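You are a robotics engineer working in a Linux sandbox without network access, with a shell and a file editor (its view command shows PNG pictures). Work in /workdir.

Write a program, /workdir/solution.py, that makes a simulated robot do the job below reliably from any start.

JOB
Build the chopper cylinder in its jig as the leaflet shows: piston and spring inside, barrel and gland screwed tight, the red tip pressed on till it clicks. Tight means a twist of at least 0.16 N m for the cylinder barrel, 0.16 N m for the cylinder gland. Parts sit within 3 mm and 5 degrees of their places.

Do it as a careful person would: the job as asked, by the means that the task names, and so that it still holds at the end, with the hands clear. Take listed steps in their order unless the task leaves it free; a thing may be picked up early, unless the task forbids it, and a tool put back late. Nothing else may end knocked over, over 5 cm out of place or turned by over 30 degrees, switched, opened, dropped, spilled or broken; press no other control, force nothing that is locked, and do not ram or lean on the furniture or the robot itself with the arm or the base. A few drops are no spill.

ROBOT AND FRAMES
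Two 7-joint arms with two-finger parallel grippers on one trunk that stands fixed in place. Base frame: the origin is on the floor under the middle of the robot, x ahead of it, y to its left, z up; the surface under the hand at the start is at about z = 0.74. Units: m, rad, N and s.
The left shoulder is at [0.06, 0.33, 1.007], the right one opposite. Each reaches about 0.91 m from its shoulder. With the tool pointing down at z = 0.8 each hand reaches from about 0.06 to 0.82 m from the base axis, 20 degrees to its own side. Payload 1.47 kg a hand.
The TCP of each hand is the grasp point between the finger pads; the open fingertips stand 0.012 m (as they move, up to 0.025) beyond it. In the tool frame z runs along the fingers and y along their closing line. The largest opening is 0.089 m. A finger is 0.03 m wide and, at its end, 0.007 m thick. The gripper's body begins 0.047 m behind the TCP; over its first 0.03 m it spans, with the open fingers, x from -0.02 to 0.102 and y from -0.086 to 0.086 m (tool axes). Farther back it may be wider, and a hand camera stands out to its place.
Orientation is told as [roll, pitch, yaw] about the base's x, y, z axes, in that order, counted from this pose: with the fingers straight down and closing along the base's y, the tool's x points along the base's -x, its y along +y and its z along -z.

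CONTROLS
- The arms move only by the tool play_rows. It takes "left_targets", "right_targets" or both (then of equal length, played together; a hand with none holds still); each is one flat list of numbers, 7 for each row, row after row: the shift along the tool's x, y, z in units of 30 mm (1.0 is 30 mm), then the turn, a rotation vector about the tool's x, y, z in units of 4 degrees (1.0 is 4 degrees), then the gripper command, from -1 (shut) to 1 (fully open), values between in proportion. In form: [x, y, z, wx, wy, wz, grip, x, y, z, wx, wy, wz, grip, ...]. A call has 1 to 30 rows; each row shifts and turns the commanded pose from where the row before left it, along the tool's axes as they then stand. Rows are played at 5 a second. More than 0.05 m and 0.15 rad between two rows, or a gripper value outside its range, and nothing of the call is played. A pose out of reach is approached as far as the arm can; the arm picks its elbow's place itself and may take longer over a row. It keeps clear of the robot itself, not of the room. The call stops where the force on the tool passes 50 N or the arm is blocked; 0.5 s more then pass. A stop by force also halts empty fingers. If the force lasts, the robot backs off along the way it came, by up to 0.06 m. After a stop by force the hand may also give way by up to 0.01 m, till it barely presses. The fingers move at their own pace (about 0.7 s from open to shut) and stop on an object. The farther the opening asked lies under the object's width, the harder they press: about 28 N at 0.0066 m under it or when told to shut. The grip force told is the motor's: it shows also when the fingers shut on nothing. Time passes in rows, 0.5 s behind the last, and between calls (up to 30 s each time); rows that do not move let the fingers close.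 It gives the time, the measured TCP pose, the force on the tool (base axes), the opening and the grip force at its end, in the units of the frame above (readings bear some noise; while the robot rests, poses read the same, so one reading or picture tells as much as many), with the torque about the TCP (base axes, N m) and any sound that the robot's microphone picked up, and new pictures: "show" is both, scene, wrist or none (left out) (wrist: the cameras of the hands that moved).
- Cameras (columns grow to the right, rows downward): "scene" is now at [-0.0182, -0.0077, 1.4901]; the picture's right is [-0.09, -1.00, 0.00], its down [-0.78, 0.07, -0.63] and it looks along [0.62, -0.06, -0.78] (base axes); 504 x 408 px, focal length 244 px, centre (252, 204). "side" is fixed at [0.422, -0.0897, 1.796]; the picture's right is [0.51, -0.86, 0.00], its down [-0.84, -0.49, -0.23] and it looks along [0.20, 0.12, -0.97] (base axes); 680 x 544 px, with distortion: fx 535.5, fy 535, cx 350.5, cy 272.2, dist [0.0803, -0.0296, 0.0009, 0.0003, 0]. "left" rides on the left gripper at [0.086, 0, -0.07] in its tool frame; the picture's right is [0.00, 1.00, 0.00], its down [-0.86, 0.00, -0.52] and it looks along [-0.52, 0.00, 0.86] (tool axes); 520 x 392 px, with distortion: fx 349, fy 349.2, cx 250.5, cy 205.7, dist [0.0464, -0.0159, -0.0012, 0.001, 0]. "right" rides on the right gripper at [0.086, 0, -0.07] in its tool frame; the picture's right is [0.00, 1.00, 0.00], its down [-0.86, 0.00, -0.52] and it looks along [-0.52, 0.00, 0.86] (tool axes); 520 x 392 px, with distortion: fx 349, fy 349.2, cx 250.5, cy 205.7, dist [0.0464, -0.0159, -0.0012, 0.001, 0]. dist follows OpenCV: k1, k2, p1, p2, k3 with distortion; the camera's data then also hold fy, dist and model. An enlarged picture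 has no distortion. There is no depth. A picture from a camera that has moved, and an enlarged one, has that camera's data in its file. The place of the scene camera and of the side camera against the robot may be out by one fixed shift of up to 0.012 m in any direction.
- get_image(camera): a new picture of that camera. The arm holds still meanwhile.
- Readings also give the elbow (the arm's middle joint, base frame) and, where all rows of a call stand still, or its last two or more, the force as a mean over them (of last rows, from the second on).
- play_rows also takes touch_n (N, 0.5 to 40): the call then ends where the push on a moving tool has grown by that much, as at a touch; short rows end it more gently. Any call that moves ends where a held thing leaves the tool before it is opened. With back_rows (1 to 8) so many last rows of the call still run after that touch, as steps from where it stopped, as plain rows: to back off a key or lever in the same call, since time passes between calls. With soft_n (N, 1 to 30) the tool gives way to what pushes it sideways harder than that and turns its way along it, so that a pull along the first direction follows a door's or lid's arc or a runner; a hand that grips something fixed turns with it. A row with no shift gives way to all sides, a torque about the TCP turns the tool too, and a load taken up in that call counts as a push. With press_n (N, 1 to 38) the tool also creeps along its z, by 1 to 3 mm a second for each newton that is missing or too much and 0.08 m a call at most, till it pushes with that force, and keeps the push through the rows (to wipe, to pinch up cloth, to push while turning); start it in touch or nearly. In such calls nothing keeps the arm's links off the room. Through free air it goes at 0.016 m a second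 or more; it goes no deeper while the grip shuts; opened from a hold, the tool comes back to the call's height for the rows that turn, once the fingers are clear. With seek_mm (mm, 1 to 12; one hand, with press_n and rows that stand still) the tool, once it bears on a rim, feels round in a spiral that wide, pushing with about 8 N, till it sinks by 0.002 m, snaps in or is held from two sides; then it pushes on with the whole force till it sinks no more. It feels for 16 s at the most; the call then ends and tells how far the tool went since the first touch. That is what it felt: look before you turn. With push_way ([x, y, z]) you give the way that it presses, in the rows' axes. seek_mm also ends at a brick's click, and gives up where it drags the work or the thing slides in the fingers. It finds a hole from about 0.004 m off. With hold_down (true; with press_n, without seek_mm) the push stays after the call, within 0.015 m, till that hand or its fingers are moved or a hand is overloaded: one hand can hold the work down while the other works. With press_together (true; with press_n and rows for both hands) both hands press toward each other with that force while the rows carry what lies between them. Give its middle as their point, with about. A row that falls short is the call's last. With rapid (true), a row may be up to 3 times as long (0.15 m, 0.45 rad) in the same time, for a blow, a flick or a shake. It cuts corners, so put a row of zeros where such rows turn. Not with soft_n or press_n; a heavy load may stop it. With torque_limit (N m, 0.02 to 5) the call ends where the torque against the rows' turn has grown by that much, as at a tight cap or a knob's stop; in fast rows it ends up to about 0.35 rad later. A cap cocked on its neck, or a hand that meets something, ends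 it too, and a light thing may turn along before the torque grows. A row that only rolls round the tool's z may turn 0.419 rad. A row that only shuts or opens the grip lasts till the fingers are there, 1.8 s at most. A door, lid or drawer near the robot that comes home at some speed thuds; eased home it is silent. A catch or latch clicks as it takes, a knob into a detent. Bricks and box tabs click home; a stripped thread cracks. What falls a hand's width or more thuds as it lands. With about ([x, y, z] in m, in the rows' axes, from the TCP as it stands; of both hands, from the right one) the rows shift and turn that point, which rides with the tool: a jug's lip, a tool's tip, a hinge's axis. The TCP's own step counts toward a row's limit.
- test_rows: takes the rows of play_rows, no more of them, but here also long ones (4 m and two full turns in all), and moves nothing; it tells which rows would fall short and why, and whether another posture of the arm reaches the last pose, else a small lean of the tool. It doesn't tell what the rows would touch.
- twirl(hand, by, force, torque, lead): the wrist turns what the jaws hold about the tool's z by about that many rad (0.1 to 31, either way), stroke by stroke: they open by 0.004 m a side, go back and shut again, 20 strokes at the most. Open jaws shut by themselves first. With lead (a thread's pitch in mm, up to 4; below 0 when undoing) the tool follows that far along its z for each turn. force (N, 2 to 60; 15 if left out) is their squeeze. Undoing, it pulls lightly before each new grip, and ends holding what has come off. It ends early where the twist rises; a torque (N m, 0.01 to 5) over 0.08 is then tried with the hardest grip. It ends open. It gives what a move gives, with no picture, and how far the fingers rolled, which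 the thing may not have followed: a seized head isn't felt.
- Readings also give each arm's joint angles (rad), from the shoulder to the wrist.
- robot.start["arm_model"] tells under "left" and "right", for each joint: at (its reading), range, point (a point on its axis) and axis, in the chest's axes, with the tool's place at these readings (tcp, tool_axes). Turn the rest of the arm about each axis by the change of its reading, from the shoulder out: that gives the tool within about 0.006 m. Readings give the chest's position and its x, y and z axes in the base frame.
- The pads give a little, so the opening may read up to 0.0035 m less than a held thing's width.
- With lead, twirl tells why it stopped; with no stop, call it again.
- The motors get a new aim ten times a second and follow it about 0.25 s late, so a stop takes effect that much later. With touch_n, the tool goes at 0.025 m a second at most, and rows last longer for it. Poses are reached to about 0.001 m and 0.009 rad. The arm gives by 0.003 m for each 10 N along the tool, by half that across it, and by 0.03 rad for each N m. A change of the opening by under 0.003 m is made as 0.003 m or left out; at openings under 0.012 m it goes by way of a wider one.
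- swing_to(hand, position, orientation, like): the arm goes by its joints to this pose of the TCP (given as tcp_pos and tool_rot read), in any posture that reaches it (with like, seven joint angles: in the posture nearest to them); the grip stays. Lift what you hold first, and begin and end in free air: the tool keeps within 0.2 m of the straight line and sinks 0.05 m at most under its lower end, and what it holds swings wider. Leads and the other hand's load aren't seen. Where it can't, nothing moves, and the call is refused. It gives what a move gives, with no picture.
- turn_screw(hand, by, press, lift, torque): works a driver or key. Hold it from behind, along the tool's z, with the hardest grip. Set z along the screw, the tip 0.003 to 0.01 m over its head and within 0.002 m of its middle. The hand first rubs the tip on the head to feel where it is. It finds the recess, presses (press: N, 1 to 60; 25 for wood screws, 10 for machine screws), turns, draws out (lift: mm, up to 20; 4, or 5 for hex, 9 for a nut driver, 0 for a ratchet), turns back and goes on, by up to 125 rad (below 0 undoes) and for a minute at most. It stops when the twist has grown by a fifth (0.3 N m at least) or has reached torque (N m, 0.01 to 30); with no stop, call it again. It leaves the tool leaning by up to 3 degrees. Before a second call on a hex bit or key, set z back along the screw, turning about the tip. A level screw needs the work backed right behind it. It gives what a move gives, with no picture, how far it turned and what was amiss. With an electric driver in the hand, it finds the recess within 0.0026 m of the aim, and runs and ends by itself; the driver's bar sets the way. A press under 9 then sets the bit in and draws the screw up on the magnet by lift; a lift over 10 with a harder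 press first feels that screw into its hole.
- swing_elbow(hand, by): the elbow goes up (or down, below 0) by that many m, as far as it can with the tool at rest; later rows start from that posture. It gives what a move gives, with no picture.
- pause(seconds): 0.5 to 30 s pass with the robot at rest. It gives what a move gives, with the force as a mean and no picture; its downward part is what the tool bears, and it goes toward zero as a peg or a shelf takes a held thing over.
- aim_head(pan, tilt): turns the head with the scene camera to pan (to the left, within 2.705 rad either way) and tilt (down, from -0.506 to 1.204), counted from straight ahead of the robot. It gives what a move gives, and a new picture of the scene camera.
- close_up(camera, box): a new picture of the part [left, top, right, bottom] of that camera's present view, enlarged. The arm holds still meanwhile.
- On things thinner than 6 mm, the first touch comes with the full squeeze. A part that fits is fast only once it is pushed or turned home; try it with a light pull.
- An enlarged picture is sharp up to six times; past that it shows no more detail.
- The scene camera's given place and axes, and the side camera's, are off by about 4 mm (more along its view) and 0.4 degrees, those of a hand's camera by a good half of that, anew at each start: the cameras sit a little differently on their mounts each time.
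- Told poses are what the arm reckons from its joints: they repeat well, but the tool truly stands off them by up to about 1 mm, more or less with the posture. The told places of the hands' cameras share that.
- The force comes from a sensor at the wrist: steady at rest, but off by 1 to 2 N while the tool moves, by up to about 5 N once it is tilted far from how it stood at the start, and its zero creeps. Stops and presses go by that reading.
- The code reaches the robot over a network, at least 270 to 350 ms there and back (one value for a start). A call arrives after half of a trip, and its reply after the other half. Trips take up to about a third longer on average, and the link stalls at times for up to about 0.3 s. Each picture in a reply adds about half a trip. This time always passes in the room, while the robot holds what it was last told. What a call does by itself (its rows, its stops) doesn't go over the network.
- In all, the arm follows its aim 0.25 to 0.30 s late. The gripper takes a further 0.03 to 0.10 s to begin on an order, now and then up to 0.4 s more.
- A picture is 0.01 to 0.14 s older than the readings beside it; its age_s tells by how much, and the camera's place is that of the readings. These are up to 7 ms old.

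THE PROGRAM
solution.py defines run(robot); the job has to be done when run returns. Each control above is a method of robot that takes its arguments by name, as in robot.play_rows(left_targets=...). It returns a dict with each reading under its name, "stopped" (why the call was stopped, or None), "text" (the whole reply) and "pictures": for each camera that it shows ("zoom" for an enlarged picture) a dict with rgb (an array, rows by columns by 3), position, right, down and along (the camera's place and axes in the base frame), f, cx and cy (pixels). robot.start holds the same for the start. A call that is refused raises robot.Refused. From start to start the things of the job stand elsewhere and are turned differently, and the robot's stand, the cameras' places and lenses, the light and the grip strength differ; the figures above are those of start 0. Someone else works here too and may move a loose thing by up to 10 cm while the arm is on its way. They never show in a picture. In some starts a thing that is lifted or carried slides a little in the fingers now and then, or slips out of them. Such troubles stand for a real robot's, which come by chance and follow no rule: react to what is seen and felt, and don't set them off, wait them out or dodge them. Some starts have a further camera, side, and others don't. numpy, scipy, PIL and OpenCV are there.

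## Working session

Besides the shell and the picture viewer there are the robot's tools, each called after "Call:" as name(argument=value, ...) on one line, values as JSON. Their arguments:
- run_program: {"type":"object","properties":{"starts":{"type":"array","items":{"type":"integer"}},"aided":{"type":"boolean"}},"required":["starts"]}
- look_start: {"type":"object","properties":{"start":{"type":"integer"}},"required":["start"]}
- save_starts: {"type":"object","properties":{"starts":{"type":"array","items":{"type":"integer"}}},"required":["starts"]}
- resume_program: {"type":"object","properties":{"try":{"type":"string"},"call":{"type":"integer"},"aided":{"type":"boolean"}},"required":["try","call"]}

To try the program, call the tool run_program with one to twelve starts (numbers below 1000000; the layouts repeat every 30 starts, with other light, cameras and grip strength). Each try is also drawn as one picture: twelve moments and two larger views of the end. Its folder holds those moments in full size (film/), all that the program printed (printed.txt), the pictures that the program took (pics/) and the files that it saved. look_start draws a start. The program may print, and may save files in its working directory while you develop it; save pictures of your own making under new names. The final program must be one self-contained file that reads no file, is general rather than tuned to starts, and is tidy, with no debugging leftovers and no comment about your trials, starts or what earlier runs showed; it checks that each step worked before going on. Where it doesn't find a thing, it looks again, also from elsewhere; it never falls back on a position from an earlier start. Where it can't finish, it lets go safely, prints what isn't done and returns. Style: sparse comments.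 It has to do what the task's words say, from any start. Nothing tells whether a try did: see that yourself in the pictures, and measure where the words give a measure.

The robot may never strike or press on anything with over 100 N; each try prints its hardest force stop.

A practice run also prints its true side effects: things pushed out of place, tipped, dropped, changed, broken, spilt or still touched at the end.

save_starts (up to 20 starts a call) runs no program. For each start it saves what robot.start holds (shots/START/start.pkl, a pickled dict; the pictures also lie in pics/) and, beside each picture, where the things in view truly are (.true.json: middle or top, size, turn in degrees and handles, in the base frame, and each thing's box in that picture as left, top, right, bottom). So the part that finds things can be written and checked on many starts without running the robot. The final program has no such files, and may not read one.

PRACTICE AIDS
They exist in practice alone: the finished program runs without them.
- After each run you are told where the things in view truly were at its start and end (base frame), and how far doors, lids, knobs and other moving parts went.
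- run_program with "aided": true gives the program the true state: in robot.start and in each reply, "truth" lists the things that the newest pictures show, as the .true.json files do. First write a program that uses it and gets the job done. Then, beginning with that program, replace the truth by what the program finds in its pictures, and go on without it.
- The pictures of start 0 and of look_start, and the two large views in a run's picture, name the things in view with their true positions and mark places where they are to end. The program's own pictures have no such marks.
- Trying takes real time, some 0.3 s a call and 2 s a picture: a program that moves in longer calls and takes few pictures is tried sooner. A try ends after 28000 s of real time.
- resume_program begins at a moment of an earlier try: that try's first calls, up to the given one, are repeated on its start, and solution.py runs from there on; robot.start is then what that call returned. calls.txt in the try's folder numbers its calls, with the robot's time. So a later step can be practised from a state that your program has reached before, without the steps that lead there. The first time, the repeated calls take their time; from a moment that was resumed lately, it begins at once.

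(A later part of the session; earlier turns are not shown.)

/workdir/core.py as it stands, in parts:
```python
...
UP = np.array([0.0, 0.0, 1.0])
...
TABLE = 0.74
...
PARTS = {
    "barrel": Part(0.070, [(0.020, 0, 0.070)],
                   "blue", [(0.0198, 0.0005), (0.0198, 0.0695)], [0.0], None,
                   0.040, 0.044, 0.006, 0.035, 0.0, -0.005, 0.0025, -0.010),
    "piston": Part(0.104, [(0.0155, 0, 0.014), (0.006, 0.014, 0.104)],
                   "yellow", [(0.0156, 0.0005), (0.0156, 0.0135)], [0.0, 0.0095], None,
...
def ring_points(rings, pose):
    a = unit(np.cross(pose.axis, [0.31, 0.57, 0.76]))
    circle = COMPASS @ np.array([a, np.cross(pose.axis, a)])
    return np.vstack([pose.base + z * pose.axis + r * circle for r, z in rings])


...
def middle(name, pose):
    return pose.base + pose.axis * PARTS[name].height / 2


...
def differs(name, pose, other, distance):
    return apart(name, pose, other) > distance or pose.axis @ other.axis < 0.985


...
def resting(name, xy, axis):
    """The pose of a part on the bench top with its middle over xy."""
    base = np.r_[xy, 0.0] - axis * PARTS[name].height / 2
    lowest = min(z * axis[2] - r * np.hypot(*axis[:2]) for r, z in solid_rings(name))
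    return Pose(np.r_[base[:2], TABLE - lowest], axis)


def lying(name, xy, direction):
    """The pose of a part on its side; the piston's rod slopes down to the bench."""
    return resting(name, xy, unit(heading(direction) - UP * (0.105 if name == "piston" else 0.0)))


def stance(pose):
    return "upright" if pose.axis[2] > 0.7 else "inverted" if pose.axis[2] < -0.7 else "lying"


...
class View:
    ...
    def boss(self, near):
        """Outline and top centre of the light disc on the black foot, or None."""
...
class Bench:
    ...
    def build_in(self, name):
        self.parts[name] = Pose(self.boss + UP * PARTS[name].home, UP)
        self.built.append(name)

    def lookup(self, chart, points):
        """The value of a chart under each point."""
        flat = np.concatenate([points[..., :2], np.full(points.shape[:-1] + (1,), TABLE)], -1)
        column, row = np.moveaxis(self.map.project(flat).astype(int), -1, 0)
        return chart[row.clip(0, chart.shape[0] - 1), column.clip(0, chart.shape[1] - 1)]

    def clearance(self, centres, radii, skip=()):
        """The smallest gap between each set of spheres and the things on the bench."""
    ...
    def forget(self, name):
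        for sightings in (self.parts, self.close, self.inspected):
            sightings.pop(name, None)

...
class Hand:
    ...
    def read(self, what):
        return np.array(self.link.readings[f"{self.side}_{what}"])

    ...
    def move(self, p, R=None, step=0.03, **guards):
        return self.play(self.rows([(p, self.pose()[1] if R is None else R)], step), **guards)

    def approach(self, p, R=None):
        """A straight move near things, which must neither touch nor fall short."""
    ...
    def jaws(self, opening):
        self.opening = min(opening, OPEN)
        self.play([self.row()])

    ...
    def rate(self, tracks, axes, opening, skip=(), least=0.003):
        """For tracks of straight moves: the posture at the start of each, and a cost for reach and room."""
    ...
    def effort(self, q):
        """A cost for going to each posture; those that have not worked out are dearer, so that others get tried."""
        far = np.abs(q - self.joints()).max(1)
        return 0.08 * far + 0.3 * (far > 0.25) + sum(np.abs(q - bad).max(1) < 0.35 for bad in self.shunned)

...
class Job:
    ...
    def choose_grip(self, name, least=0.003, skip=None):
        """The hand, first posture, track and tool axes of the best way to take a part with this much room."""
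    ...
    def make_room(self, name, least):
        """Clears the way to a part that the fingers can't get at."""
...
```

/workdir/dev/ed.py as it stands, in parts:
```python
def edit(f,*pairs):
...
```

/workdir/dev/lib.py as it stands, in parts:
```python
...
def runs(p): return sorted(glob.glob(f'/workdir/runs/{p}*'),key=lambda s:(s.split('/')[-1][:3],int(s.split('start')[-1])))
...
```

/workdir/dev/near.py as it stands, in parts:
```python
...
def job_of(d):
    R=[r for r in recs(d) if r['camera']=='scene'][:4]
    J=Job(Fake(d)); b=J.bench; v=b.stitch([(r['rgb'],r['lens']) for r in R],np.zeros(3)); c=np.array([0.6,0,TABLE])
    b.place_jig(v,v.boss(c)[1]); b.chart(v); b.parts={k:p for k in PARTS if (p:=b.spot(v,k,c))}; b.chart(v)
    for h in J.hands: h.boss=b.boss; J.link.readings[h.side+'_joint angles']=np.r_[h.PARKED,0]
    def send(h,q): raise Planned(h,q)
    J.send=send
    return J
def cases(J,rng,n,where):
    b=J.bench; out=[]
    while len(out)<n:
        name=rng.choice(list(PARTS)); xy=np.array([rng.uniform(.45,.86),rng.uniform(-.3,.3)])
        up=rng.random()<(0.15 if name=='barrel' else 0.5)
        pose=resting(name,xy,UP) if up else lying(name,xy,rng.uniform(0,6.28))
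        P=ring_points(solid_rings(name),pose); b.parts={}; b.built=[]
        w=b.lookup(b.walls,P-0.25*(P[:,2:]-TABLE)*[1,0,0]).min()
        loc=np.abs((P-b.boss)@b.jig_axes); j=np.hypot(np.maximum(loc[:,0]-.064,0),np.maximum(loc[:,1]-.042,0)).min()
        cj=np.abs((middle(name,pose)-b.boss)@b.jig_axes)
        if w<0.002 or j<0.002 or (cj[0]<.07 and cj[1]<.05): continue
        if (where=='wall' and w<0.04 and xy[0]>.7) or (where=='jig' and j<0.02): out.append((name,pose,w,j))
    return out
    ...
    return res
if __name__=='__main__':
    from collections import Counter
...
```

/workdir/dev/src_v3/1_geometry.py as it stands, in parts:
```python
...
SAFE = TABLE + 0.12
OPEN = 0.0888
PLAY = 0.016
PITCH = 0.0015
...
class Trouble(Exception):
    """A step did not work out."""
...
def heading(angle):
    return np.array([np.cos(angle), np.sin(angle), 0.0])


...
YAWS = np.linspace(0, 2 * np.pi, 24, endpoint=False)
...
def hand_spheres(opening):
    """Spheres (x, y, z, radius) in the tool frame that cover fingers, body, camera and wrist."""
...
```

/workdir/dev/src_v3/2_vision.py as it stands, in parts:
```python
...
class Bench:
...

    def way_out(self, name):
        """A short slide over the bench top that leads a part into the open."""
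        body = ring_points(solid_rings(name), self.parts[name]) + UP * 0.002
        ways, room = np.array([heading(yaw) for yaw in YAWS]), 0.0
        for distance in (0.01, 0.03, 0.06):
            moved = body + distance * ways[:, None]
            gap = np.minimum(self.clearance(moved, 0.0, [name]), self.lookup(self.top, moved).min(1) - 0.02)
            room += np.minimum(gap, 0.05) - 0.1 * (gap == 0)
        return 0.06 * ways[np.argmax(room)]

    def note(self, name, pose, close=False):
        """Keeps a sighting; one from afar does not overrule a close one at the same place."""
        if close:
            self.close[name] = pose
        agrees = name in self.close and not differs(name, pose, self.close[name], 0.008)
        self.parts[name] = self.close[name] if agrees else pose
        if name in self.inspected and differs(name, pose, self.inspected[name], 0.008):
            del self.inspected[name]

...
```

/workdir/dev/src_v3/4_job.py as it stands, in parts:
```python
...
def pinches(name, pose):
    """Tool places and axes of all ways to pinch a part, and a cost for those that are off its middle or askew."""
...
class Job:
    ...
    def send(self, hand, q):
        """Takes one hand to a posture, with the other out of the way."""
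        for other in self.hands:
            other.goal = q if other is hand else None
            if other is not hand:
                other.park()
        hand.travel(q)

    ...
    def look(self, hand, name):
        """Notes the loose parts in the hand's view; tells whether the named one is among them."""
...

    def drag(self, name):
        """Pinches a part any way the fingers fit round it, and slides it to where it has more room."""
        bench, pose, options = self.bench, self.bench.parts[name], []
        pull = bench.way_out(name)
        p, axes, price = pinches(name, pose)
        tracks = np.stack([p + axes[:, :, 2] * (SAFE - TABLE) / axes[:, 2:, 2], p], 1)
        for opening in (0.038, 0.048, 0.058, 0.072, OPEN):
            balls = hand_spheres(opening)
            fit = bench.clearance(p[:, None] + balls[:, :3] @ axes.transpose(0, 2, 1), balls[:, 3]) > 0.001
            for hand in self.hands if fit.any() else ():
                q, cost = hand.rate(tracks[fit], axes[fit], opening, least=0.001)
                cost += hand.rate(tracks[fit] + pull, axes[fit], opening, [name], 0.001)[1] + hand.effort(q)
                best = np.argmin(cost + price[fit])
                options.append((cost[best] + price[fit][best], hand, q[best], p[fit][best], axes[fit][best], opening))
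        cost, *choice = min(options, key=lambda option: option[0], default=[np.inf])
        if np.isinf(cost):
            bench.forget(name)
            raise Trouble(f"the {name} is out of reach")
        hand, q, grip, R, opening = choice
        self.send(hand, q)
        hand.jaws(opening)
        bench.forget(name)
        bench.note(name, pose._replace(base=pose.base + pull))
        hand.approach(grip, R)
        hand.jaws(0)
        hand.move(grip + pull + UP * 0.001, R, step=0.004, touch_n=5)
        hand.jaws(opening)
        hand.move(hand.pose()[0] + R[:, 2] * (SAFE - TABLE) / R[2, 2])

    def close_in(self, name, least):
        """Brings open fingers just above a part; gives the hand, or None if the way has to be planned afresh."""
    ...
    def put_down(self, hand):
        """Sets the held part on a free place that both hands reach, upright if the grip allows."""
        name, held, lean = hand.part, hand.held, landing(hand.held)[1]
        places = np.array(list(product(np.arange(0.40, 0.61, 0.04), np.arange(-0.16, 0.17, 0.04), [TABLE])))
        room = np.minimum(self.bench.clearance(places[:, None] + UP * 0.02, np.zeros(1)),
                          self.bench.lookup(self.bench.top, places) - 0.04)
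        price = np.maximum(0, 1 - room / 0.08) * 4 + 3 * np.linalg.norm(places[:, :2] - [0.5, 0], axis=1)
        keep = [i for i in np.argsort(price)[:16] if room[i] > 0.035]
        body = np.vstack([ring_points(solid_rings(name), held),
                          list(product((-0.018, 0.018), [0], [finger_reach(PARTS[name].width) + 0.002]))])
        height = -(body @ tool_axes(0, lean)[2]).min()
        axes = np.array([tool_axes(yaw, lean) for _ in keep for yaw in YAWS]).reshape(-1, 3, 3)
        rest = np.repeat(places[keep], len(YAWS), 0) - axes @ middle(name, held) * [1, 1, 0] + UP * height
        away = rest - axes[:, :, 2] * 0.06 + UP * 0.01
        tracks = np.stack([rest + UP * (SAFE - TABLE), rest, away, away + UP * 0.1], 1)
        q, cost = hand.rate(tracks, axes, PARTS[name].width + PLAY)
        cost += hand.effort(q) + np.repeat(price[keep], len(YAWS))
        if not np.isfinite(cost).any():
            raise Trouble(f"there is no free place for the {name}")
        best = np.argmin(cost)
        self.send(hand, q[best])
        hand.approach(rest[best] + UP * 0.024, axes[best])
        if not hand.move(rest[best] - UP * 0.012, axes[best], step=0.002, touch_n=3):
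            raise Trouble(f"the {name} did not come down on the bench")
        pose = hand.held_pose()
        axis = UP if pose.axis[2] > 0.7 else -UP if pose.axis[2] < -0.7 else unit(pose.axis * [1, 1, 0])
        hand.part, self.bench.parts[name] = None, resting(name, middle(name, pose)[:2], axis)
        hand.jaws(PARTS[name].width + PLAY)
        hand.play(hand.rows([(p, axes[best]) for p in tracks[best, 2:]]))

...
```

View /workdir/runs/032_start37/film.png

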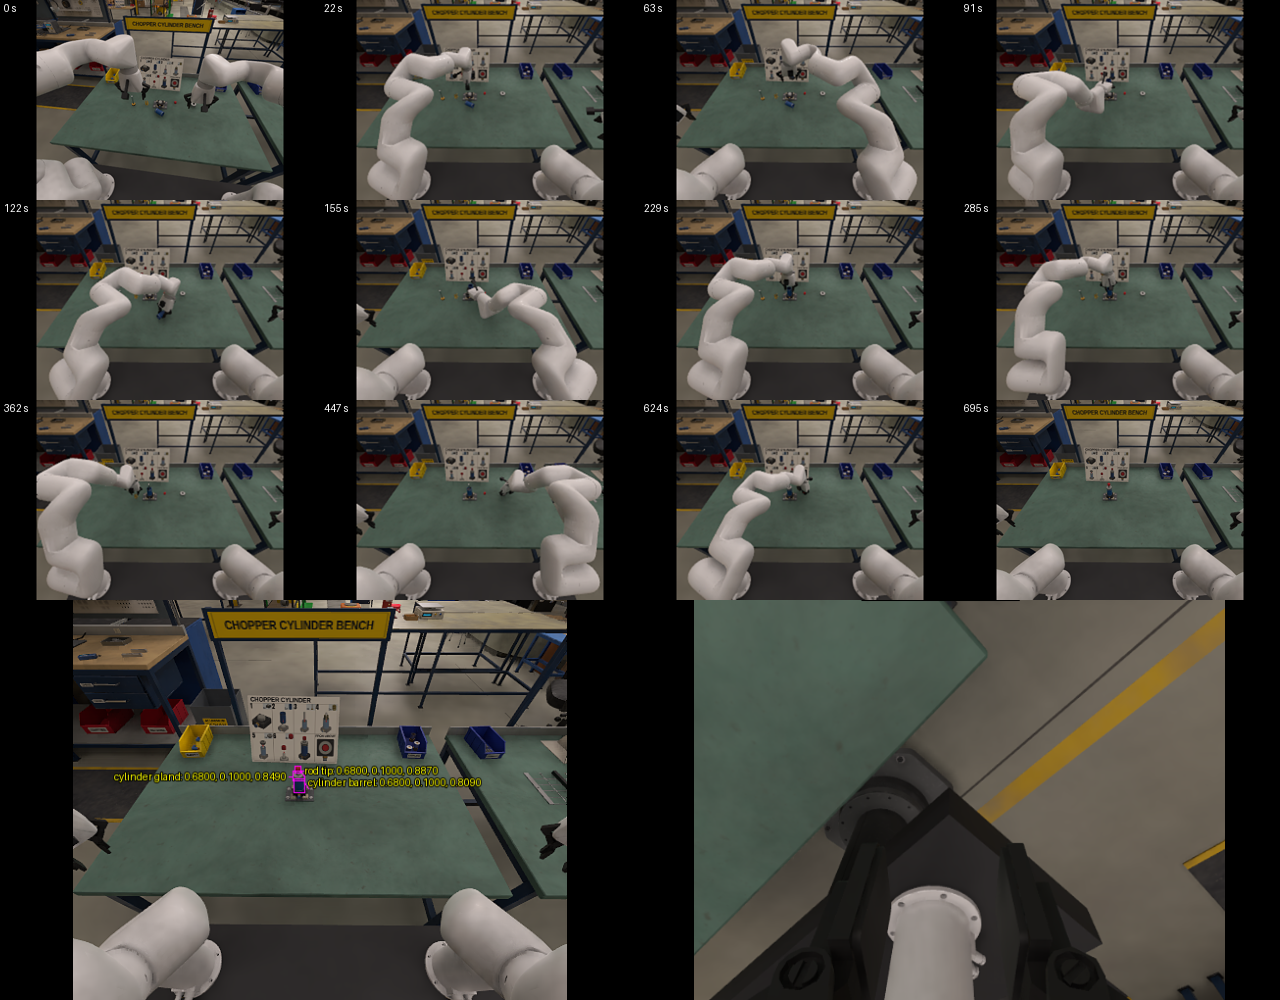

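```bash
cd /workdir; ls runs/032_start37; cat runs/032_start37/printed.txt; sed -n 1,400p runs/032_start37/calls.txt | tail -40 | cut -c1-200; sed -n 272,305p src/4_job.py
```

```text
calls.txt
film
film.png
pics
printed.txt
solution.py
Trying again: the gland slipped out of the fingers.
Trying again: the tip slipped out of the fingers.
The cylinder is built.
245 619.8 s close_up
246 622.1 s play_rows
247 623.5 s play_rows
248 625.1 s play_rows
249 626.6 s play_rows
250 628.0 s play_rows
251 631.4 s play_rows
252 633.6 s swing_to
253 634.1 s close_up
254 636.5 s swing_to
255 637.9 s swing_to
256 638.2 s close_up
257 639.9 s swing_to
258 640.4 s close_up
259 641.0 s close_up
260 644.4 s swing_to
261 648.4 s swing_to
262 648.8 s close_up
263 651.4 s play_rows
264 656.2 s play_rows
265 656.7 s close_up
266 659.3 s play_rows
267 660.6 s play_rows
268 662.8 s play_rows
269 664.2 s swing_to
270 667.1 s swing_to
271 668.6 s swing_to
272 670.0 s play_rows
273 671.9 s play_rows
274 673.7 s play_rows
275 675.9 s play_rows
276 678.4 s play_rows
277 680.6 s play_rows
278 682.4 s play_rows
279 684.4 s play_rows
280 687.4 s swing_to
281 689.6 s swing_to
282 692.1 s swing_to
283 692.5 s close_up
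284 695.3 s swing_to
        hand.move(hand.pose()[0] + R[:, 2] * (SAFE - TABLE) / R[2, 2])

    def close_in(self, name, least):
        """Brings open fingers just above a part; gives the hand, or None if the way has to be planned afresh."""
        bench = self.bench
        if name not in bench.parts:
            self.search(name)
        doubtful = self.setbacks or stance(bench.parts[name]) != "upright"
        if doubtful and name not in (*SYMMETRIC, *bench.inspected):
            self.inspect(name)
        choice = self.choose_grip(name, least)
        if not choice:
            self.make_room(name, least)
            return None
        hand, q, track, R = choice
        (hover, grip), assumed, opening = track, bench.parts[name], PARTS[name].width + PLAY
        self.send(hand, q)
        if not self.look(hand, name):
            hand.shun()
            self.search(name)
            return None
        if differs(name, bench.parts[name], assumed, 0.005):
            return None
        if np.isinf(hand.rate(track[None], R[None], opening, [name], least=0.0)[1][0]):
            hand.shun()
            return None
        top = ring_points(solid_rings(name), assumed)[:, 2].max()
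        hand.jaws(opening)
        hand.approach(grip - R[:, 2] * (top + 0.034 + 0.015 * abs(R[2, 0]) - grip[2]) / -R[2, 2], R)
        if self.measure(hand, name):
            return hand
        hand.shun()
        hand.move(hover, R)
        return None
```

```bash
cd /workdir; ls runs | grep 031; cat runs/031_start13/printed.txt; grep -v "^      " runs/031_start13/log.txt | cut -c1-220 | head -120; cat dev/lib.py | head -40
```

```text
031_start0
031_start13
031_start14
031_start17
031_start4
031_start8
Trying again: the barrel slipped out of the fingers.
Trying again: harness dropped the barrel by the jig.
Trying again: the barrel can't be pinned down.
Trying again: the barrel can't be pinned down.
Trying again: the barrel can't be pinned down.
Trying again: the barrel can't be pinned down.
Trying again: the barrel can't be pinned down.
Stopped: the hand met something on its way. Not done: barrel, piston, spring, gland, tip.
> survey 
< survey  (1.0s) ['barrel', 'piston', 'spring', 'gland', 'tip'][0.6369 0.0053 0.784 ][ 0. -1.  0.]
    barrel true [0.771, 0.024, 0.76] tilt 90 yaw 39.0 err_mm [7.3 5.7 0. ] axis [-0.77 -0.64  0.  ]
    piston true [0.626, 0.163, 0.792] tilt 0 yaw 122.0 err_mm [3.4 6.3 0. ] axis [0. 0. 1.]
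    spring true [0.708, -0.109, 0.758] tilt 0 yaw -52.0 err_mm [ 9.7  3.7 -4. ] axis [ 0.99 -0.15  0.  ]
    gland true [0.495, -0.267, 0.753] tilt 0 yaw -128.0 err_mm [ 3.3  4.4 -0.2] axis [0. 0. 1.]
    tip true [0.552, 0.076, 0.749] tilt 0 yaw 72.0 err_mm [4.6 5.8 0. ] axis [0. 0. 1.]
> calibrate left
< calibrate left (0.7s) boss [0.6301 0.0009 0.784 ] error [-1.8783  0.2043  1.0718 -1.7735 -2.0206 -0.4401] foot [0.623, 0.0, 0.768]
> calibrate right
< calibrate right (0.7s) boss [0.6305 0.0004 0.784 ] error [-0.4106 -0.874   1.378   1.3413  0.7367  0.6066] foot [0.623, 0.0, 0.768]
> pick barrel
> choose_grip barrel
< choose_grip barrel (0.3s) right yaw 40.0 lean 24.0 q [0.37 0.74 0.07 1.35 0.11 0.65 2.79]
> look right barrel
< look right barrel (0.1s) True true [0.771, 0.024, 0.76] tilt 90 yaw 39.0 err_mm [ 0.3 -0.4  0. ] axis [-0.77 -0.63 -0.  ]
> measure right barrel
< measure right barrel (0.1s) False true [0.717, -0.036, 0.76] tilt 90 yaw 132.0 err_mm [54.3 59.6  0. ] axis [-0.77 -0.63 -0.  ]
> choose_grip barrel
< choose_grip barrel (0.3s) right yaw 39.0 lean 24.0 q [0.38 0.74 0.07 1.36 0.11 0.65 2.8 ]
> look right barrel
< look right barrel (0.1s) False true [0.717, -0.036, 0.76] tilt 90 yaw 132.0 err_mm [54.3 59.6  0. ] axis [-0.77 -0.63 -0.  ]
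> search barrel
> survey 
< survey  (0.9s) ['barrel', 'piston', 'spring', 'gland', 'tip'][0.6305 0.0004 0.784 ][ 0. -1.  0.]
    barrel true [0.717, -0.036, 0.76] tilt 90 yaw 132.0 err_mm [0.4 0.7 0. ] axis [-0.74 -0.67  0.  ]
    piston true [0.626, 0.163, 0.792] tilt 0 yaw 122.0 err_mm [-3.1  1.5  0. ] axis [0. 0. 1.]
    spring true [0.708, -0.109, 0.758] tilt 0 yaw -52.0 err_mm [ 3.3 -1.1 -4. ] axis [ 0.99 -0.15  0.  ]
    gland true [0.495, -0.267, 0.753] tilt 0 yaw -128.0 err_mm [-3.1 -0.4 -0.2] axis [0. 0. 1.]
    tip true [0.552, 0.076, 0.749] tilt 0 yaw 72.0 err_mm [-1.8  1.   0. ] axis [0. 0. 1.]
> choose_grip barrel
< choose_grip barrel (0.3s) None
> make_room barrel
> choose_grip barrel
< choose_grip barrel (0.3s) None
> drag barrel
> choose_grip barrel
< choose_grip barrel (0.4s) right yaw 42.0 lean 24.0 q [0.34 0.68 0.09 1.45 0.14 0.62 2.7 ]
> look right barrel
< look right barrel (0.3s) True true [0.76, 0.005, 0.76] tilt 90 yaw 132.0 err_mm [ 0.6 -0.3  0. ] axis [-0.75 -0.67 -0.  ]
> measure right barrel
< measure right barrel (0.1s) True true [0.76, 0.005, 0.76] tilt 90 yaw 132.0 err_mm [ 0.2 -0.   0. ] axis [-0.74 -0.67  0.  ]
! pick: the barrel slipped out of the fingers
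> let_go 
> in_place barrel
  shares barrel {'barrel': 0.0, 'piston': 0.0, 'spring': 0.0, 'gland': 0.0, 'tip': 0.0}
< in_place barrel (0.1s) False
> pick barrel
> choose_grip barrel
< choose_grip barrel (0.6s) right yaw 60.0 lean 21.0 q [0.28 0.76 0.1  1.15 0.2  0.96 2.34]
> look right barrel
< look right barrel (0.2s) True true [0.759, 0.019, 0.76] tilt 90 yaw 133.0 err_mm [ 0.1 -0.3  0. ] axis [0.73 0.68 0.  ]
> choose_grip barrel
< choose_grip barrel (0.4s) right yaw 43.0 lean 24.0 q [0.35 0.7  0.08 1.42 0.14 0.63 2.7 ]
> look right barrel
< look right barrel (0.3s) True true [0.759, 0.019, 0.76] tilt 90 yaw 133.0 err_mm [-0.1 -0.3  0. ] axis [0.74 0.68 0.  ]
> measure right barrel
< measure right barrel (0.1s) True true [0.759, 0.019, 0.76] tilt 90 yaw 133.0 err_mm [-0.1  0.5  0. ] axis [0.73 0.68 0.  ]
HARNESS drops barrel jig
> let_go 
> in_place barrel
  shares barrel {'barrel': 0.0, 'piston': 0.0, 'spring': 0.0, 'gland': 0.13, 'tip': 0.0}
< in_place barrel (0.1s) False
> pick barrel
> choose_grip barrel
< choose_grip barrel (1.0s) right yaw 90.0 lean 7.0 q [0.6  0.75 0.03 1.09 0.08 1.23 2.18]
> look right barrel
< look right barrel (0.4s) True true [0.581, 0.079, 0.76] tilt 90 yaw 146.0 err_mm [-0.  -0.2  0. ] axis [-0.55 -0.83  0.  ]
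> choose_grip barrel
< choose_grip barrel (0.4s) None
> make_room barrel
> choose_grip barrel
< choose_grip barrel (0.4s) None
> choose_grip barrel
< choose_grip barrel (0.4s) None
> drag barrel
> choose_grip barrel
< choose_grip barrel (0.5s) None
> make_room barrel
> choose_grip barrel
< choose_grip barrel (0.8s) left yaw 57.0 lean 18.0 q [ 0.76  0.29 -0.07  1.93 -0.35  1.   -1.26]
> choose_grip tip
< choose_grip tip (0.4s) None
> drag barrel
> choose_grip barrel
< choose_grip barrel (0.6s) left yaw 57.0 lean 18.0 q [ 0.71  0.1  -0.03  2.17 -0.39  0.94 -1.24]
> look left barrel
< look left barrel (0.2s) True true [0.521, 0.079, 0.76] tilt 90 yaw 146.0 err_mm [-0.4 -0.1  0. ] axis [-0.56 -0.83 -0.  ]
> choose_grip barrel
< choose_grip barrel (0.4s) None
> make_room barrel
> choose_grip barrel
< choose_grip barrel (0.7s) left yaw 56.0 lean 18.0 q [ 0.76  0.28 -0.07  1.93 -0.35  0.99 -1.27]
> choose_grip tip
< choose_grip tip (0.4s) None
> drag barrel
> choose_grip barrel
< choose_grip barrel (0.4s) None
> make_room barrel
> choose_grip barrel
< choose_grip barrel (0.4s) None
> choose_grip barrel
< choose_grip barrel (0.4s) None
> drag barrel
> choose_grip barrel
< choose_grip barrel (0.4s) None
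> make_room barrel
> choose_grip barrel
< choose_grip barrel (0.8s) left yaw 56.0 lean 18.0 q [ 0.76  0.28 -0.07  1.93 -0.35  0.99 -1.27]
> choose_grip tip
< choose_grip tip (0.4s) None
> drag barrel
! pick: the barrel can't be pinned down
> let_go 
> in_place barrel
  shares barrel {'barrel': 0.01, 'piston': 0.0, 'spring': 0.16, 'gland': 0.22, 'tip': 0.0}
< in_place barrel (0.1s) False
> pick barrel
> choose_grip barrel
< choose_grip barrel (0.4s) None
exec(open('/workdir/src/1_geometry.py').read()+open('/workdir/src/2_vision.py').read()+open('/workdir/src/3_hand.py').read()+open('/workdir/src/4_job.py').read())
import pickle,glob,sys,time,json
np.set_printoptions(precision=2,suppress=True,linewidth=200)
NAMES={'barrel': 'cylinder barrel', 'piston': 'piston with rod', 'spring': 'return spring', 'gland': 'cylinder gland', 'tip': 'rod tip', 'foot': 'cylinder foot'}
def recs(d):
    out=[];gains={}
    with open(d+'/rec.pkl','rb') as f:
        while True:
            try: r=pickle.load(f)
            except EOFError: break
            r['rgb']=cv2.imdecode(r['png'],1)[...,::-1]; r['lens']=Lens(*r['lens']); r['run']=d.split('/')[-1]
            r['wide']=r['camera']!='scene' and r['lens'].f<400
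            if r['wide'] or r['camera'] not in gains: gains[r['camera']]=white_balance(r['rgb'])
            r['gains']=gains[r['camera']]; r['T']={k:t for k,v in NAMES.items() for t in (r['truth'] or []) if t['name']==v}
            out.append(r)
    return out
def runs(p): return sorted(glob.glob(f'/workdir/runs/{p}*'),key=lambda s:(s.split('/')[-1][:3],int(s.split('start')[-1])))
def view(r,corrected=True):
    e=r['error'][r['camera']] if corrected and r['camera']!='scene' and r['error'] else np.zeros(6)
    return View(r['rgb'],r['lens'].corrected(e),r['gains'])
def tool(r,side=None):
    s=side or r['camera']; return np.array(r['read'][s+'_tcp_pos']),Rotation.from_euler('xyz',r['read'][s+'_tool_rot']).as_matrix()@TOOL_DOWN
def montage(ims,cols,size=(260,196),out='/workdir/m.png'):
    ims=[cv2.resize(np.ascontiguousarray(i),size,interpolation=cv2.INTER_AREA) for i in ims]
    while len(ims)%cols: ims.append(ims[0]*0)
    cv2.imwrite(out,np.vstack([np.hstack(ims[i:i+cols]) for i in range(0,len(ims),cols)])[...,::-1])
```

```bash
cd /workdir; for d in runs/031_*; do echo $d; grep -n -A4 "snap" $d/log.txt | cut -c1-200 | head -8; done
```

```text
runs/031_start0
runs/031_start13
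runs/031_start14
641:      [399] 900.8 play_ r n=8 {'press_n': 20} p=[0.6129, -0.0095, 0.892] F=[-2.9, -4.0, 15.9] Tz=0.15 w=0.0212 heard: snap
642-      [400] 902.9 play_ r n=6 {'press_n': 3} p=[0.6127, -0.0095, 0.8924] F=[1.3, -1.3, 2.6] Tz=0.16 w=0.0212 
643-      [401] 904.1 play_ r n=1  p=[0.6116, -0.0095, 0.8895] F=[1.1, 0.0, -0.7] Tz=0.13 w=0.0376 
644-      [402] 906.2 play_ r n=6  p=[0.6119, -0.0095, 0.9331] F=[0.9, -0.2, -0.7] Tz=0.13 w=0.0376 
645-< insert right (0.1s) True
runs/031_start17
618:      [384] 871.7 play_ l n=8 {'press_n': 29} p=[0.6145, -0.0413, 0.8915] F=[-8.4, 6.3, 29.8] Tz=0.01 w=0.0213 heard: snap
619-      [385] 873.8 play_ l n=6 {'press_n': 3} p=[0.6143, -0.0416, 0.8924] F=[-1.6, 1.5, 3.7] Tz=0.02 w=0.0213 
620-      [386] 875.0 play_ l n=1  p=[0.6144, -0.0417, 0.8903] F=[-0.3, 0.2, 0.9] Tz=-0.01 w=0.0375 
621-      [387] 877.1 play_ l n=6  p=[0.6138, -0.0411, 0.933] F=[-0.2, 0.2, 0.9] Tz=-0.03 w=0.0375 
622-< insert left (0.1s) True
runs/031_start4
629:      [384] 896.8 play_ r n=8 {'press_n': 29} p=[0.6127, 0.0408, 0.8913] F=[-7.5, -4.7, 29.4] Tz=-0.09 w=0.0213 heard: snap
630-      [385] 898.9 play_ r n=6 {'press_n': 3} p=[0.6127, 0.041, 0.892] F=[-0.1, 0.4, 4.1] Tz=-0.1 w=0.0213 
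631-      [386] 900.5 play_ r n=1  p=[0.6125, 0.0409, 0.8918] F=[-0.1, 0.4, -0.2] Tz=-0.06 w=0.0375 
632-      [387] 902.6 play_ r n=6  p=[0.6121, 0.0395, 0.9309] F=[-0.3, 1.0, -0.2] Tz=-0.14 w=0.0375 
633-< insert right (0.1s) True
runs/031_start8
714:      [441] 1010.5 play_ r n=8 {'press_n': 29} p=[0.6304, 0.0005, 0.8997] F=[-5.0, -4.2, 23.0] Tz=0.01 w=0.0221 heard: snap
715-      [442] 1012.5 play_ r n=6 {'press_n': 3} p=[0.629, -0.0004, 0.8997] F=[1.7, 0.1, 3.0] Tz=0.0 w=0.0221 
716-      [443] 1013.8 play_ r n=1  p=[0.6278, -0.0005, 0.8964] F=[-0.3, -0.6, 0.5] Tz=0.0 w=0.038 
717-      [444] 1016.2 play_ r n=7  p=[0.6271, -0.0004, 0.9483] F=[-0.1, -0.6, 0.5] Tz=0.0 w=0.038 
718-< insert right (0.1s) True
```

```bash
cd /workdir/dev; cat > crowd.py <<'EOF'
exec(open('near.py').read().split("def cases")[0])
def dense(name,pose): return ring_points([(r,z) for r,lo,hi in PARTS[name].solid for z in np.linspace(lo,hi,10)],pose)
def cases(J,rng,n,where):
    b=J.bench; out=[]; start=dict(b.parts); names=list(PARTS)
    while len(out)<n:
        name=rng.choice([k for k in names if k in start]); i=names.index(name)
        b.parts={k:p for k,p in start.items() if names.index(k)>i}; b.built=[]
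        for k in names[:i]: b.build_in(k)
        loose=[k for k in b.parts if k not in b.built]
        if where=='part':
            if not loose: continue
            xy=middle((k:=rng.choice(loose)),b.parts[k])[:2]+rng.uniform(-.07,.07,2)
        else: xy=np.array([rng.uniform(.45,.86),rng.uniform(-.3,.3)])
        up=rng.random()<(0.15 if name=='barrel' else 0.5)
        pose=resting(name,xy,UP) if up else lying(name,xy,rng.uniform(0,6.28))
        P=dense(name,pose)+UP*.001
        w=b.lookup(b.walls,P-0.25*(P[:,2:]-TABLE)*[1,0,0]).min()
        loc=np.abs((P-b.boss)@b.jig_axes); j=np.hypot(np.maximum(loc[:,0]-.064,0),np.maximum(loc[:,1]-.042,0)).min()
        o=min([np.linalg.norm(P[::3,None]-dense(k,b.parts[k])[None,::3],axis=-1).min() for k in loose] or [1])
        inside=any(np.linalg.norm(middle(k,b.parts[k])[:2]-P[:,:2],axis=1).min()<0.012 or np.linalg.norm(middle(k,b.parts[k])[:2]-xy)<0.028 for k in loose)
        if w<0.002 or j<0.002 or o<0.003 or inside: continue
        if (where=='wall' and w<0.04 and xy[0]>.7) or (where=='jig' and j<0.02) or (where=='part' and o<0.015):
            out.append((name,dict(b.parts,**{name:pose}),list(b.built)))
    b.parts=start
    return out
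def work(a):
    d,where=a; J=job_of(d); b=J.bench; rng=np.random.default_rng(int(d.split('start')[-1])); res=[]; ev=[]
    J.send=lambda h,q:None
    for h in J.hands: h.jaws=h.approach=h.move=lambda *a,**k:None
    def pick(n): ev.append('move '+n); b.forget(n); return n
    J.pick=pick; J.put_down=lambda n:None; J.inspect=lambda n:None
    inner=J.drag
    def drag(n):
        before=b.parts[n]; inner(n); pull=b.parts[n].base-before.base
        g=min(b.clearance(dense(n,before)+UP*.002+pull*s,0.0,[n]) for s in np.linspace(.15,1,8))
        ev.append('drag '+n+('!' if g<=0 else ''))
    J.drag=drag
    for name,parts,built in cases(J,rng,8,where):
        b.parts,b.built,b.close,b.inspected=dict(parts),built,{},{}; del ev[:]; t=time.process_time(); r='LOOP'
        for _ in range(4):
            if J.choose_grip(name): r='room' if ev else 'grip'; break
            try: J.make_room(name,0.003)
            except Trouble: r='NONE'; break
        pose=parts[name]
        res.append((where,r,name,stance(pose),middle(name,pose).round(3),pose.axis.round(2),b.boss[:2].round(2),list(ev),d.split('/')[-1],round(time.process_time()-t,1)))
    return res
if __name__=='__main__':
    from collections import Counter
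    res=sum(Pool(2).map(work,[(d,w) for d in runs('028') for w in ('wall','jig','part')]),[])
    for r in res:
        if r[1].isupper() or len(r[7])>1 or '!' in ''.join(r[7]): print(*r)
    print(sorted(Counter(r[:2] for r in res).items()), max(r[-1] for r in res))
EOF
nproc; time OMP_NUM_THREADS=1 python3 crowd.py
```

```text
2
jig NONE gland lying [0.68 0.   0.76] [0.89 0.46 0.  ] [0.62 0.04] [] 028_start0 1.0
wall LOOP piston lying [0.85 0.17 0.75] [ 0.06 -0.99 -0.1 ] [0.64 0.1 ] ['drag piston', 'drag piston', 'drag piston', 'drag piston'] 028_start1 4.8
wall NONE tip lying [0.85 0.12 0.75] [-0.62  0.78  0.  ] [0.64 0.1 ] [] 028_start1 0.5
jig NONE tip lying [0.71 0.12 0.75] [-0.36  0.93  0.  ] [0.64 0.1 ] [] 028_start1 0.6
wall NONE tip lying [0.82 0.02 0.75] [-0.16  0.99  0.  ] [0.63 0.05] [] 028_start4 0.7
wall room gland lying [ 0.82 -0.08  0.76] [ 0.58 -0.82  0.  ] [0.63 0.05] ['drag gland', 'drag gland'] 028_start4 4.6
wall NONE tip lying [ 0.85 -0.08  0.75] [-0.9  -0.44  0.  ] [0.68 0.1 ] [] 028_start5 0.3
jig NONE gland lying [0.75 0.1  0.76] [-0.97  0.23  0.  ] [0.68 0.1 ] [] 028_start5 0.8
jig NONE spring upright [0.74 0.12 0.76] [0. 0. 1.] [0.68 0.1 ] [] 028_start5 0.7
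wall LOOP barrel lying [0.86 0.26 0.76] [ 0.17 -0.99  0.  ] [0.68 0.1 ] ['drag barrel', 'drag barrel', 'drag barrel', 'drag barrel'] 028_start7 4.9
wall NONE tip lying [0.85 0.04 0.75] [-0.2   0.98  0.  ] [0.68 0.1 ] [] 028_start7 0.9
jig room spring lying [0.75 0.17 0.75] [-0.46 -0.89  0.  ] [0.68 0.1 ] ['drag spring', 'drag spring'] 028_start7 3.0
wall NONE tip lying [0.76 0.14 0.75] [ 0.82 -0.58  0.  ] [0.62 0.01] [] 028_start8 0.3
wall room piston lying [0.83 0.12 0.75] [-0.39 -0.91 -0.1 ] [0.64 0.04] ['drag piston', 'drag piston', 'drag piston'] 028_start10 3.6
part NONE barrel lying [ 0.81 -0.23  0.76] [ 0.02 -1.    0.  ] [0.64 0.04] ['drag barrel', 'drag barrel', 'drag barrel'] 028_start10 4.5
wall NONE tip upright [0.83 0.02 0.75] [0. 0. 1.] [0.64 0.01] [] 028_start13 0.7
wall room piston lying [ 0.81 -0.1   0.75] [-0.15 -0.98 -0.1 ] [0.64 0.01] ['drag piston', 'move spring'] 028_start13 2.0
jig NONE spring lying [ 0.71 -0.01  0.75] [ 0.99 -0.17  0.  ] [0.64 0.01] [] 028_start14 0.9
part room barrel lying [0.77 0.04 0.76] [-0.23 -0.97  0.  ] [ 0.63 -0.03] ['drag barrel!'] 028_start17 1.3
wall room piston lying [ 0.85 -0.2   0.75] [-0.41  0.91 -0.1 ] [ 0.65 -0.05] ['drag piston', 'drag piston'] 028_start18 2.0
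jig room piston lying [ 0.7  -0.13  0.75] [-0.86 -0.5  -0.1 ] [ 0.65 -0.05] ['drag piston', 'move tip'] 028_start18 2.1
[(('jig', 'NONE'), 5), (('jig', 'grip'), 69), (('jig', 'room'), 22), (('part', 'NONE'), 1), (('part', 'grip'), 69), (('part', 'room'), 26), (('wall', 'LOOP'), 2), (('wall', 'NONE'), 6), (('wall', 'grip'), 45), (('wall', 'room'), 43)] 4.9
real	3m7.512s
user	5m37.122s
sys	0m0.779s
```

```bash
cd /workdir; python3 - <<'EOF'
exec(open('dev/ed.py').read())
edit('2_vision.py',(('    def way_out(self, name):','    def note(self'),'''    def ways_out(self, name):
        """Slides over the bench top that lead a part into the open, the best first."""
        rings = [(r, z) for r, low, high in PARTS[name].solid for z in np.linspace(low, high, 8)]
        body = ring_points(rings, self.parts[name]) + UP * 0.002
        slides = np.array([length * heading(yaw) for length, yaw in product((0.06, 0.11), YAWS[::2])])
        room = -0.5 * np.linalg.norm(body.mean(0) + slides - WORKPLACE, axis=1) - 0.3 * np.linalg.norm(slides, axis=1)
        for share in (0.15, 0.4, 0.7, 1.0):
            moved = body + share * slides[:, None]
            gap = np.minimum(self.clearance(moved, 0.0, [name]), self.lookup(self.top, moved).min(1) - 0.02)
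            room += np.minimum(gap, 0.04) - 0.3 * (gap == 0)
        return slides[np.argsort(-room)]

'''))
edit('1_geometry.py',('OPEN = 0.0888\n','WORKPLACE = np.array([0.5, 0.0, TABLE])\nOPEN = 0.0888\n'))
edit('4_job.py',('3 * np.linalg.norm(places[:, :2] - [0.5, 0], axis=1)','3 * np.linalg.norm(places - WORKPLACE, axis=1)'),
(('    def drag(self, name):','    def close_in('),'''    def choose_pinch(self, name, slide):
        """The cost, hand, first posture, track, tool axes and opening of the best way to pinch and slide a part."""
        p, axes, price = pinches(name, self.bench.parts[name])
        hover, options = p + axes[:, :, 2] * (SAFE - TABLE) / axes[:, 2:, 2], []
        tracks = np.stack([hover, p, p + slide, hover + slide], 1)
        for opening in (0.038, 0.048, 0.058, 0.072, OPEN):
            balls = hand_spheres(opening)
            fit = self.bench.clearance(p[:, None] + balls[:, :3] @ axes.transpose(0, 2, 1), balls[:, 3]) > 0.001
            for hand in self.hands if fit.any() else ():
                q, cost = hand.rate(tracks[fit, :2], axes[fit], opening, least=0.001)
                cost += hand.rate(tracks[fit, 1:], axes[fit], opening, [name], 0.001)[1] + hand.effort(q) + price[fit]
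                best = np.argmin(cost)
                options.append((cost[best], hand, q[best], tracks[fit][best], axes[fit][best], opening))
        return min(options, key=lambda option: option[0], default=[np.inf])

    def drag(self, name):
        """Pinches a part any way the fingers fit round it, and slides it to where it can be taken."""
        bench, pose, options = self.bench, self.bench.parts[name], []
        for slide in bench.ways_out(name)[:6]:
            cost, *choice = self.choose_pinch(name, slide)
            if np.isfinite(cost):
                bench.parts[name] = pose._replace(base=pose.base + slide)
                options.append((not self.choose_grip(name), bench.parts[name], *choice))
                bench.parts[name] = pose
                if not options[-1][0]:
                    break
        if not options:
            bench.forget(name)
            raise Trouble(f"the {name} is out of reach")
        _, goal, hand, q, (_, grip, end, away), R, opening = min(options, key=lambda option: option[0])
        self.send(hand, q)
        hand.jaws(opening)
        bench.forget(name)
        bench.note(name, goal)
        hand.approach(grip, R)
        hand.jaws(0)
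        hand.move(end + UP * 0.001, R, step=0.004, touch_n=5)
        hand.jaws(opening)
        hand.move(hand.pose()[0] + away - end)

'''))
EOF
cd dev; time OMP_NUM_THREADS=1 python3 crowd.py
```

```text
wall NONE tip lying [0.85 0.12 0.75] [-0.62  0.78  0.  ] [0.64 0.1 ] [] 028_start1 1.9
wall NONE tip lying [ 0.85 -0.08  0.75] [-0.9  -0.44  0.  ] [0.68 0.1 ] [] 028_start5 1.1
jig NONE gland lying [0.75 0.1  0.76] [-0.97  0.23  0.  ] [0.68 0.1 ] [] 028_start5 3.7
jig NONE spring upright [0.74 0.12 0.76] [0. 0. 1.] [0.68 0.1 ] [] 028_start5 3.4
wall NONE tip lying [0.85 0.04 0.75] [-0.2   0.98  0.  ] [0.68 0.1 ] [] 028_start7 4.5
wall NONE tip lying [0.76 0.14 0.75] [ 0.82 -0.58  0.  ] [0.62 0.01] [] 028_start8 1.1
part room barrel lying [ 0.81 -0.23  0.76] [ 0.02 -1.    0.  ] [0.64 0.04] ['drag barrel', 'drag barrel'] 028_start10 7.4
jig NONE spring lying [ 0.71 -0.01  0.75] [ 0.99 -0.17  0.  ] [0.64 0.01] [] 028_start14 3.5
part room barrel lying [0.77 0.04 0.76] [-0.23 -0.97  0.  ] [ 0.63 -0.03] ['drag barrel', 'drag barrel'] 028_start17 7.1
[(('jig', 'NONE'), 3), (('jig', 'grip'), 69), (('jig', 'room'), 24), (('part', 'grip'), 69), (('part', 'room'), 27), (('wall', 'NONE'), 4), (('wall', 'grip'), 45), (('wall', 'room'), 47)] 7.4
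real	4m4.336s
user	7m5.892s
sys	0m0.720s
```

```bash
cd /workdir; python3 - <<'EOF'
exec(open('dev/ed.py').read())
edit('4_job.py',('''        self.send(hand, q)
        hand.jaws(opening)
        bench.forget(name)
''','''        self.send(hand, q)
        if self.look(hand, name) and differs(name, bench.parts[name], pose, 0.005):
            return
        hand.jaws(opening)
        bench.forget(name)
'''))
EOF
cat dev/signs_log.py; ./build.sh dev/dbg.py dev/signs_log.py dev/drops2.py
```

```text
_share = View.share
def _share2(self, name, boss):
    say('  shares', name, {n: round(float(_share(self, n, boss)), 2) for n in PARTS}); return _share(self, name, boss)
View.share = _share2
wrap(Job, 'in_place', lambda s, o, n: o)
for m in ("square", "gauge", 'take_off', 'turn_over', 'make_room', 'drag', 'press_home'): wrap(Job, m)
wrap(Job, 'inspect', lambda s, o, n: f'{n in s.bench.inspected} {versus(n, s.bench.parts.get(n))}')
1538 solution.py
```

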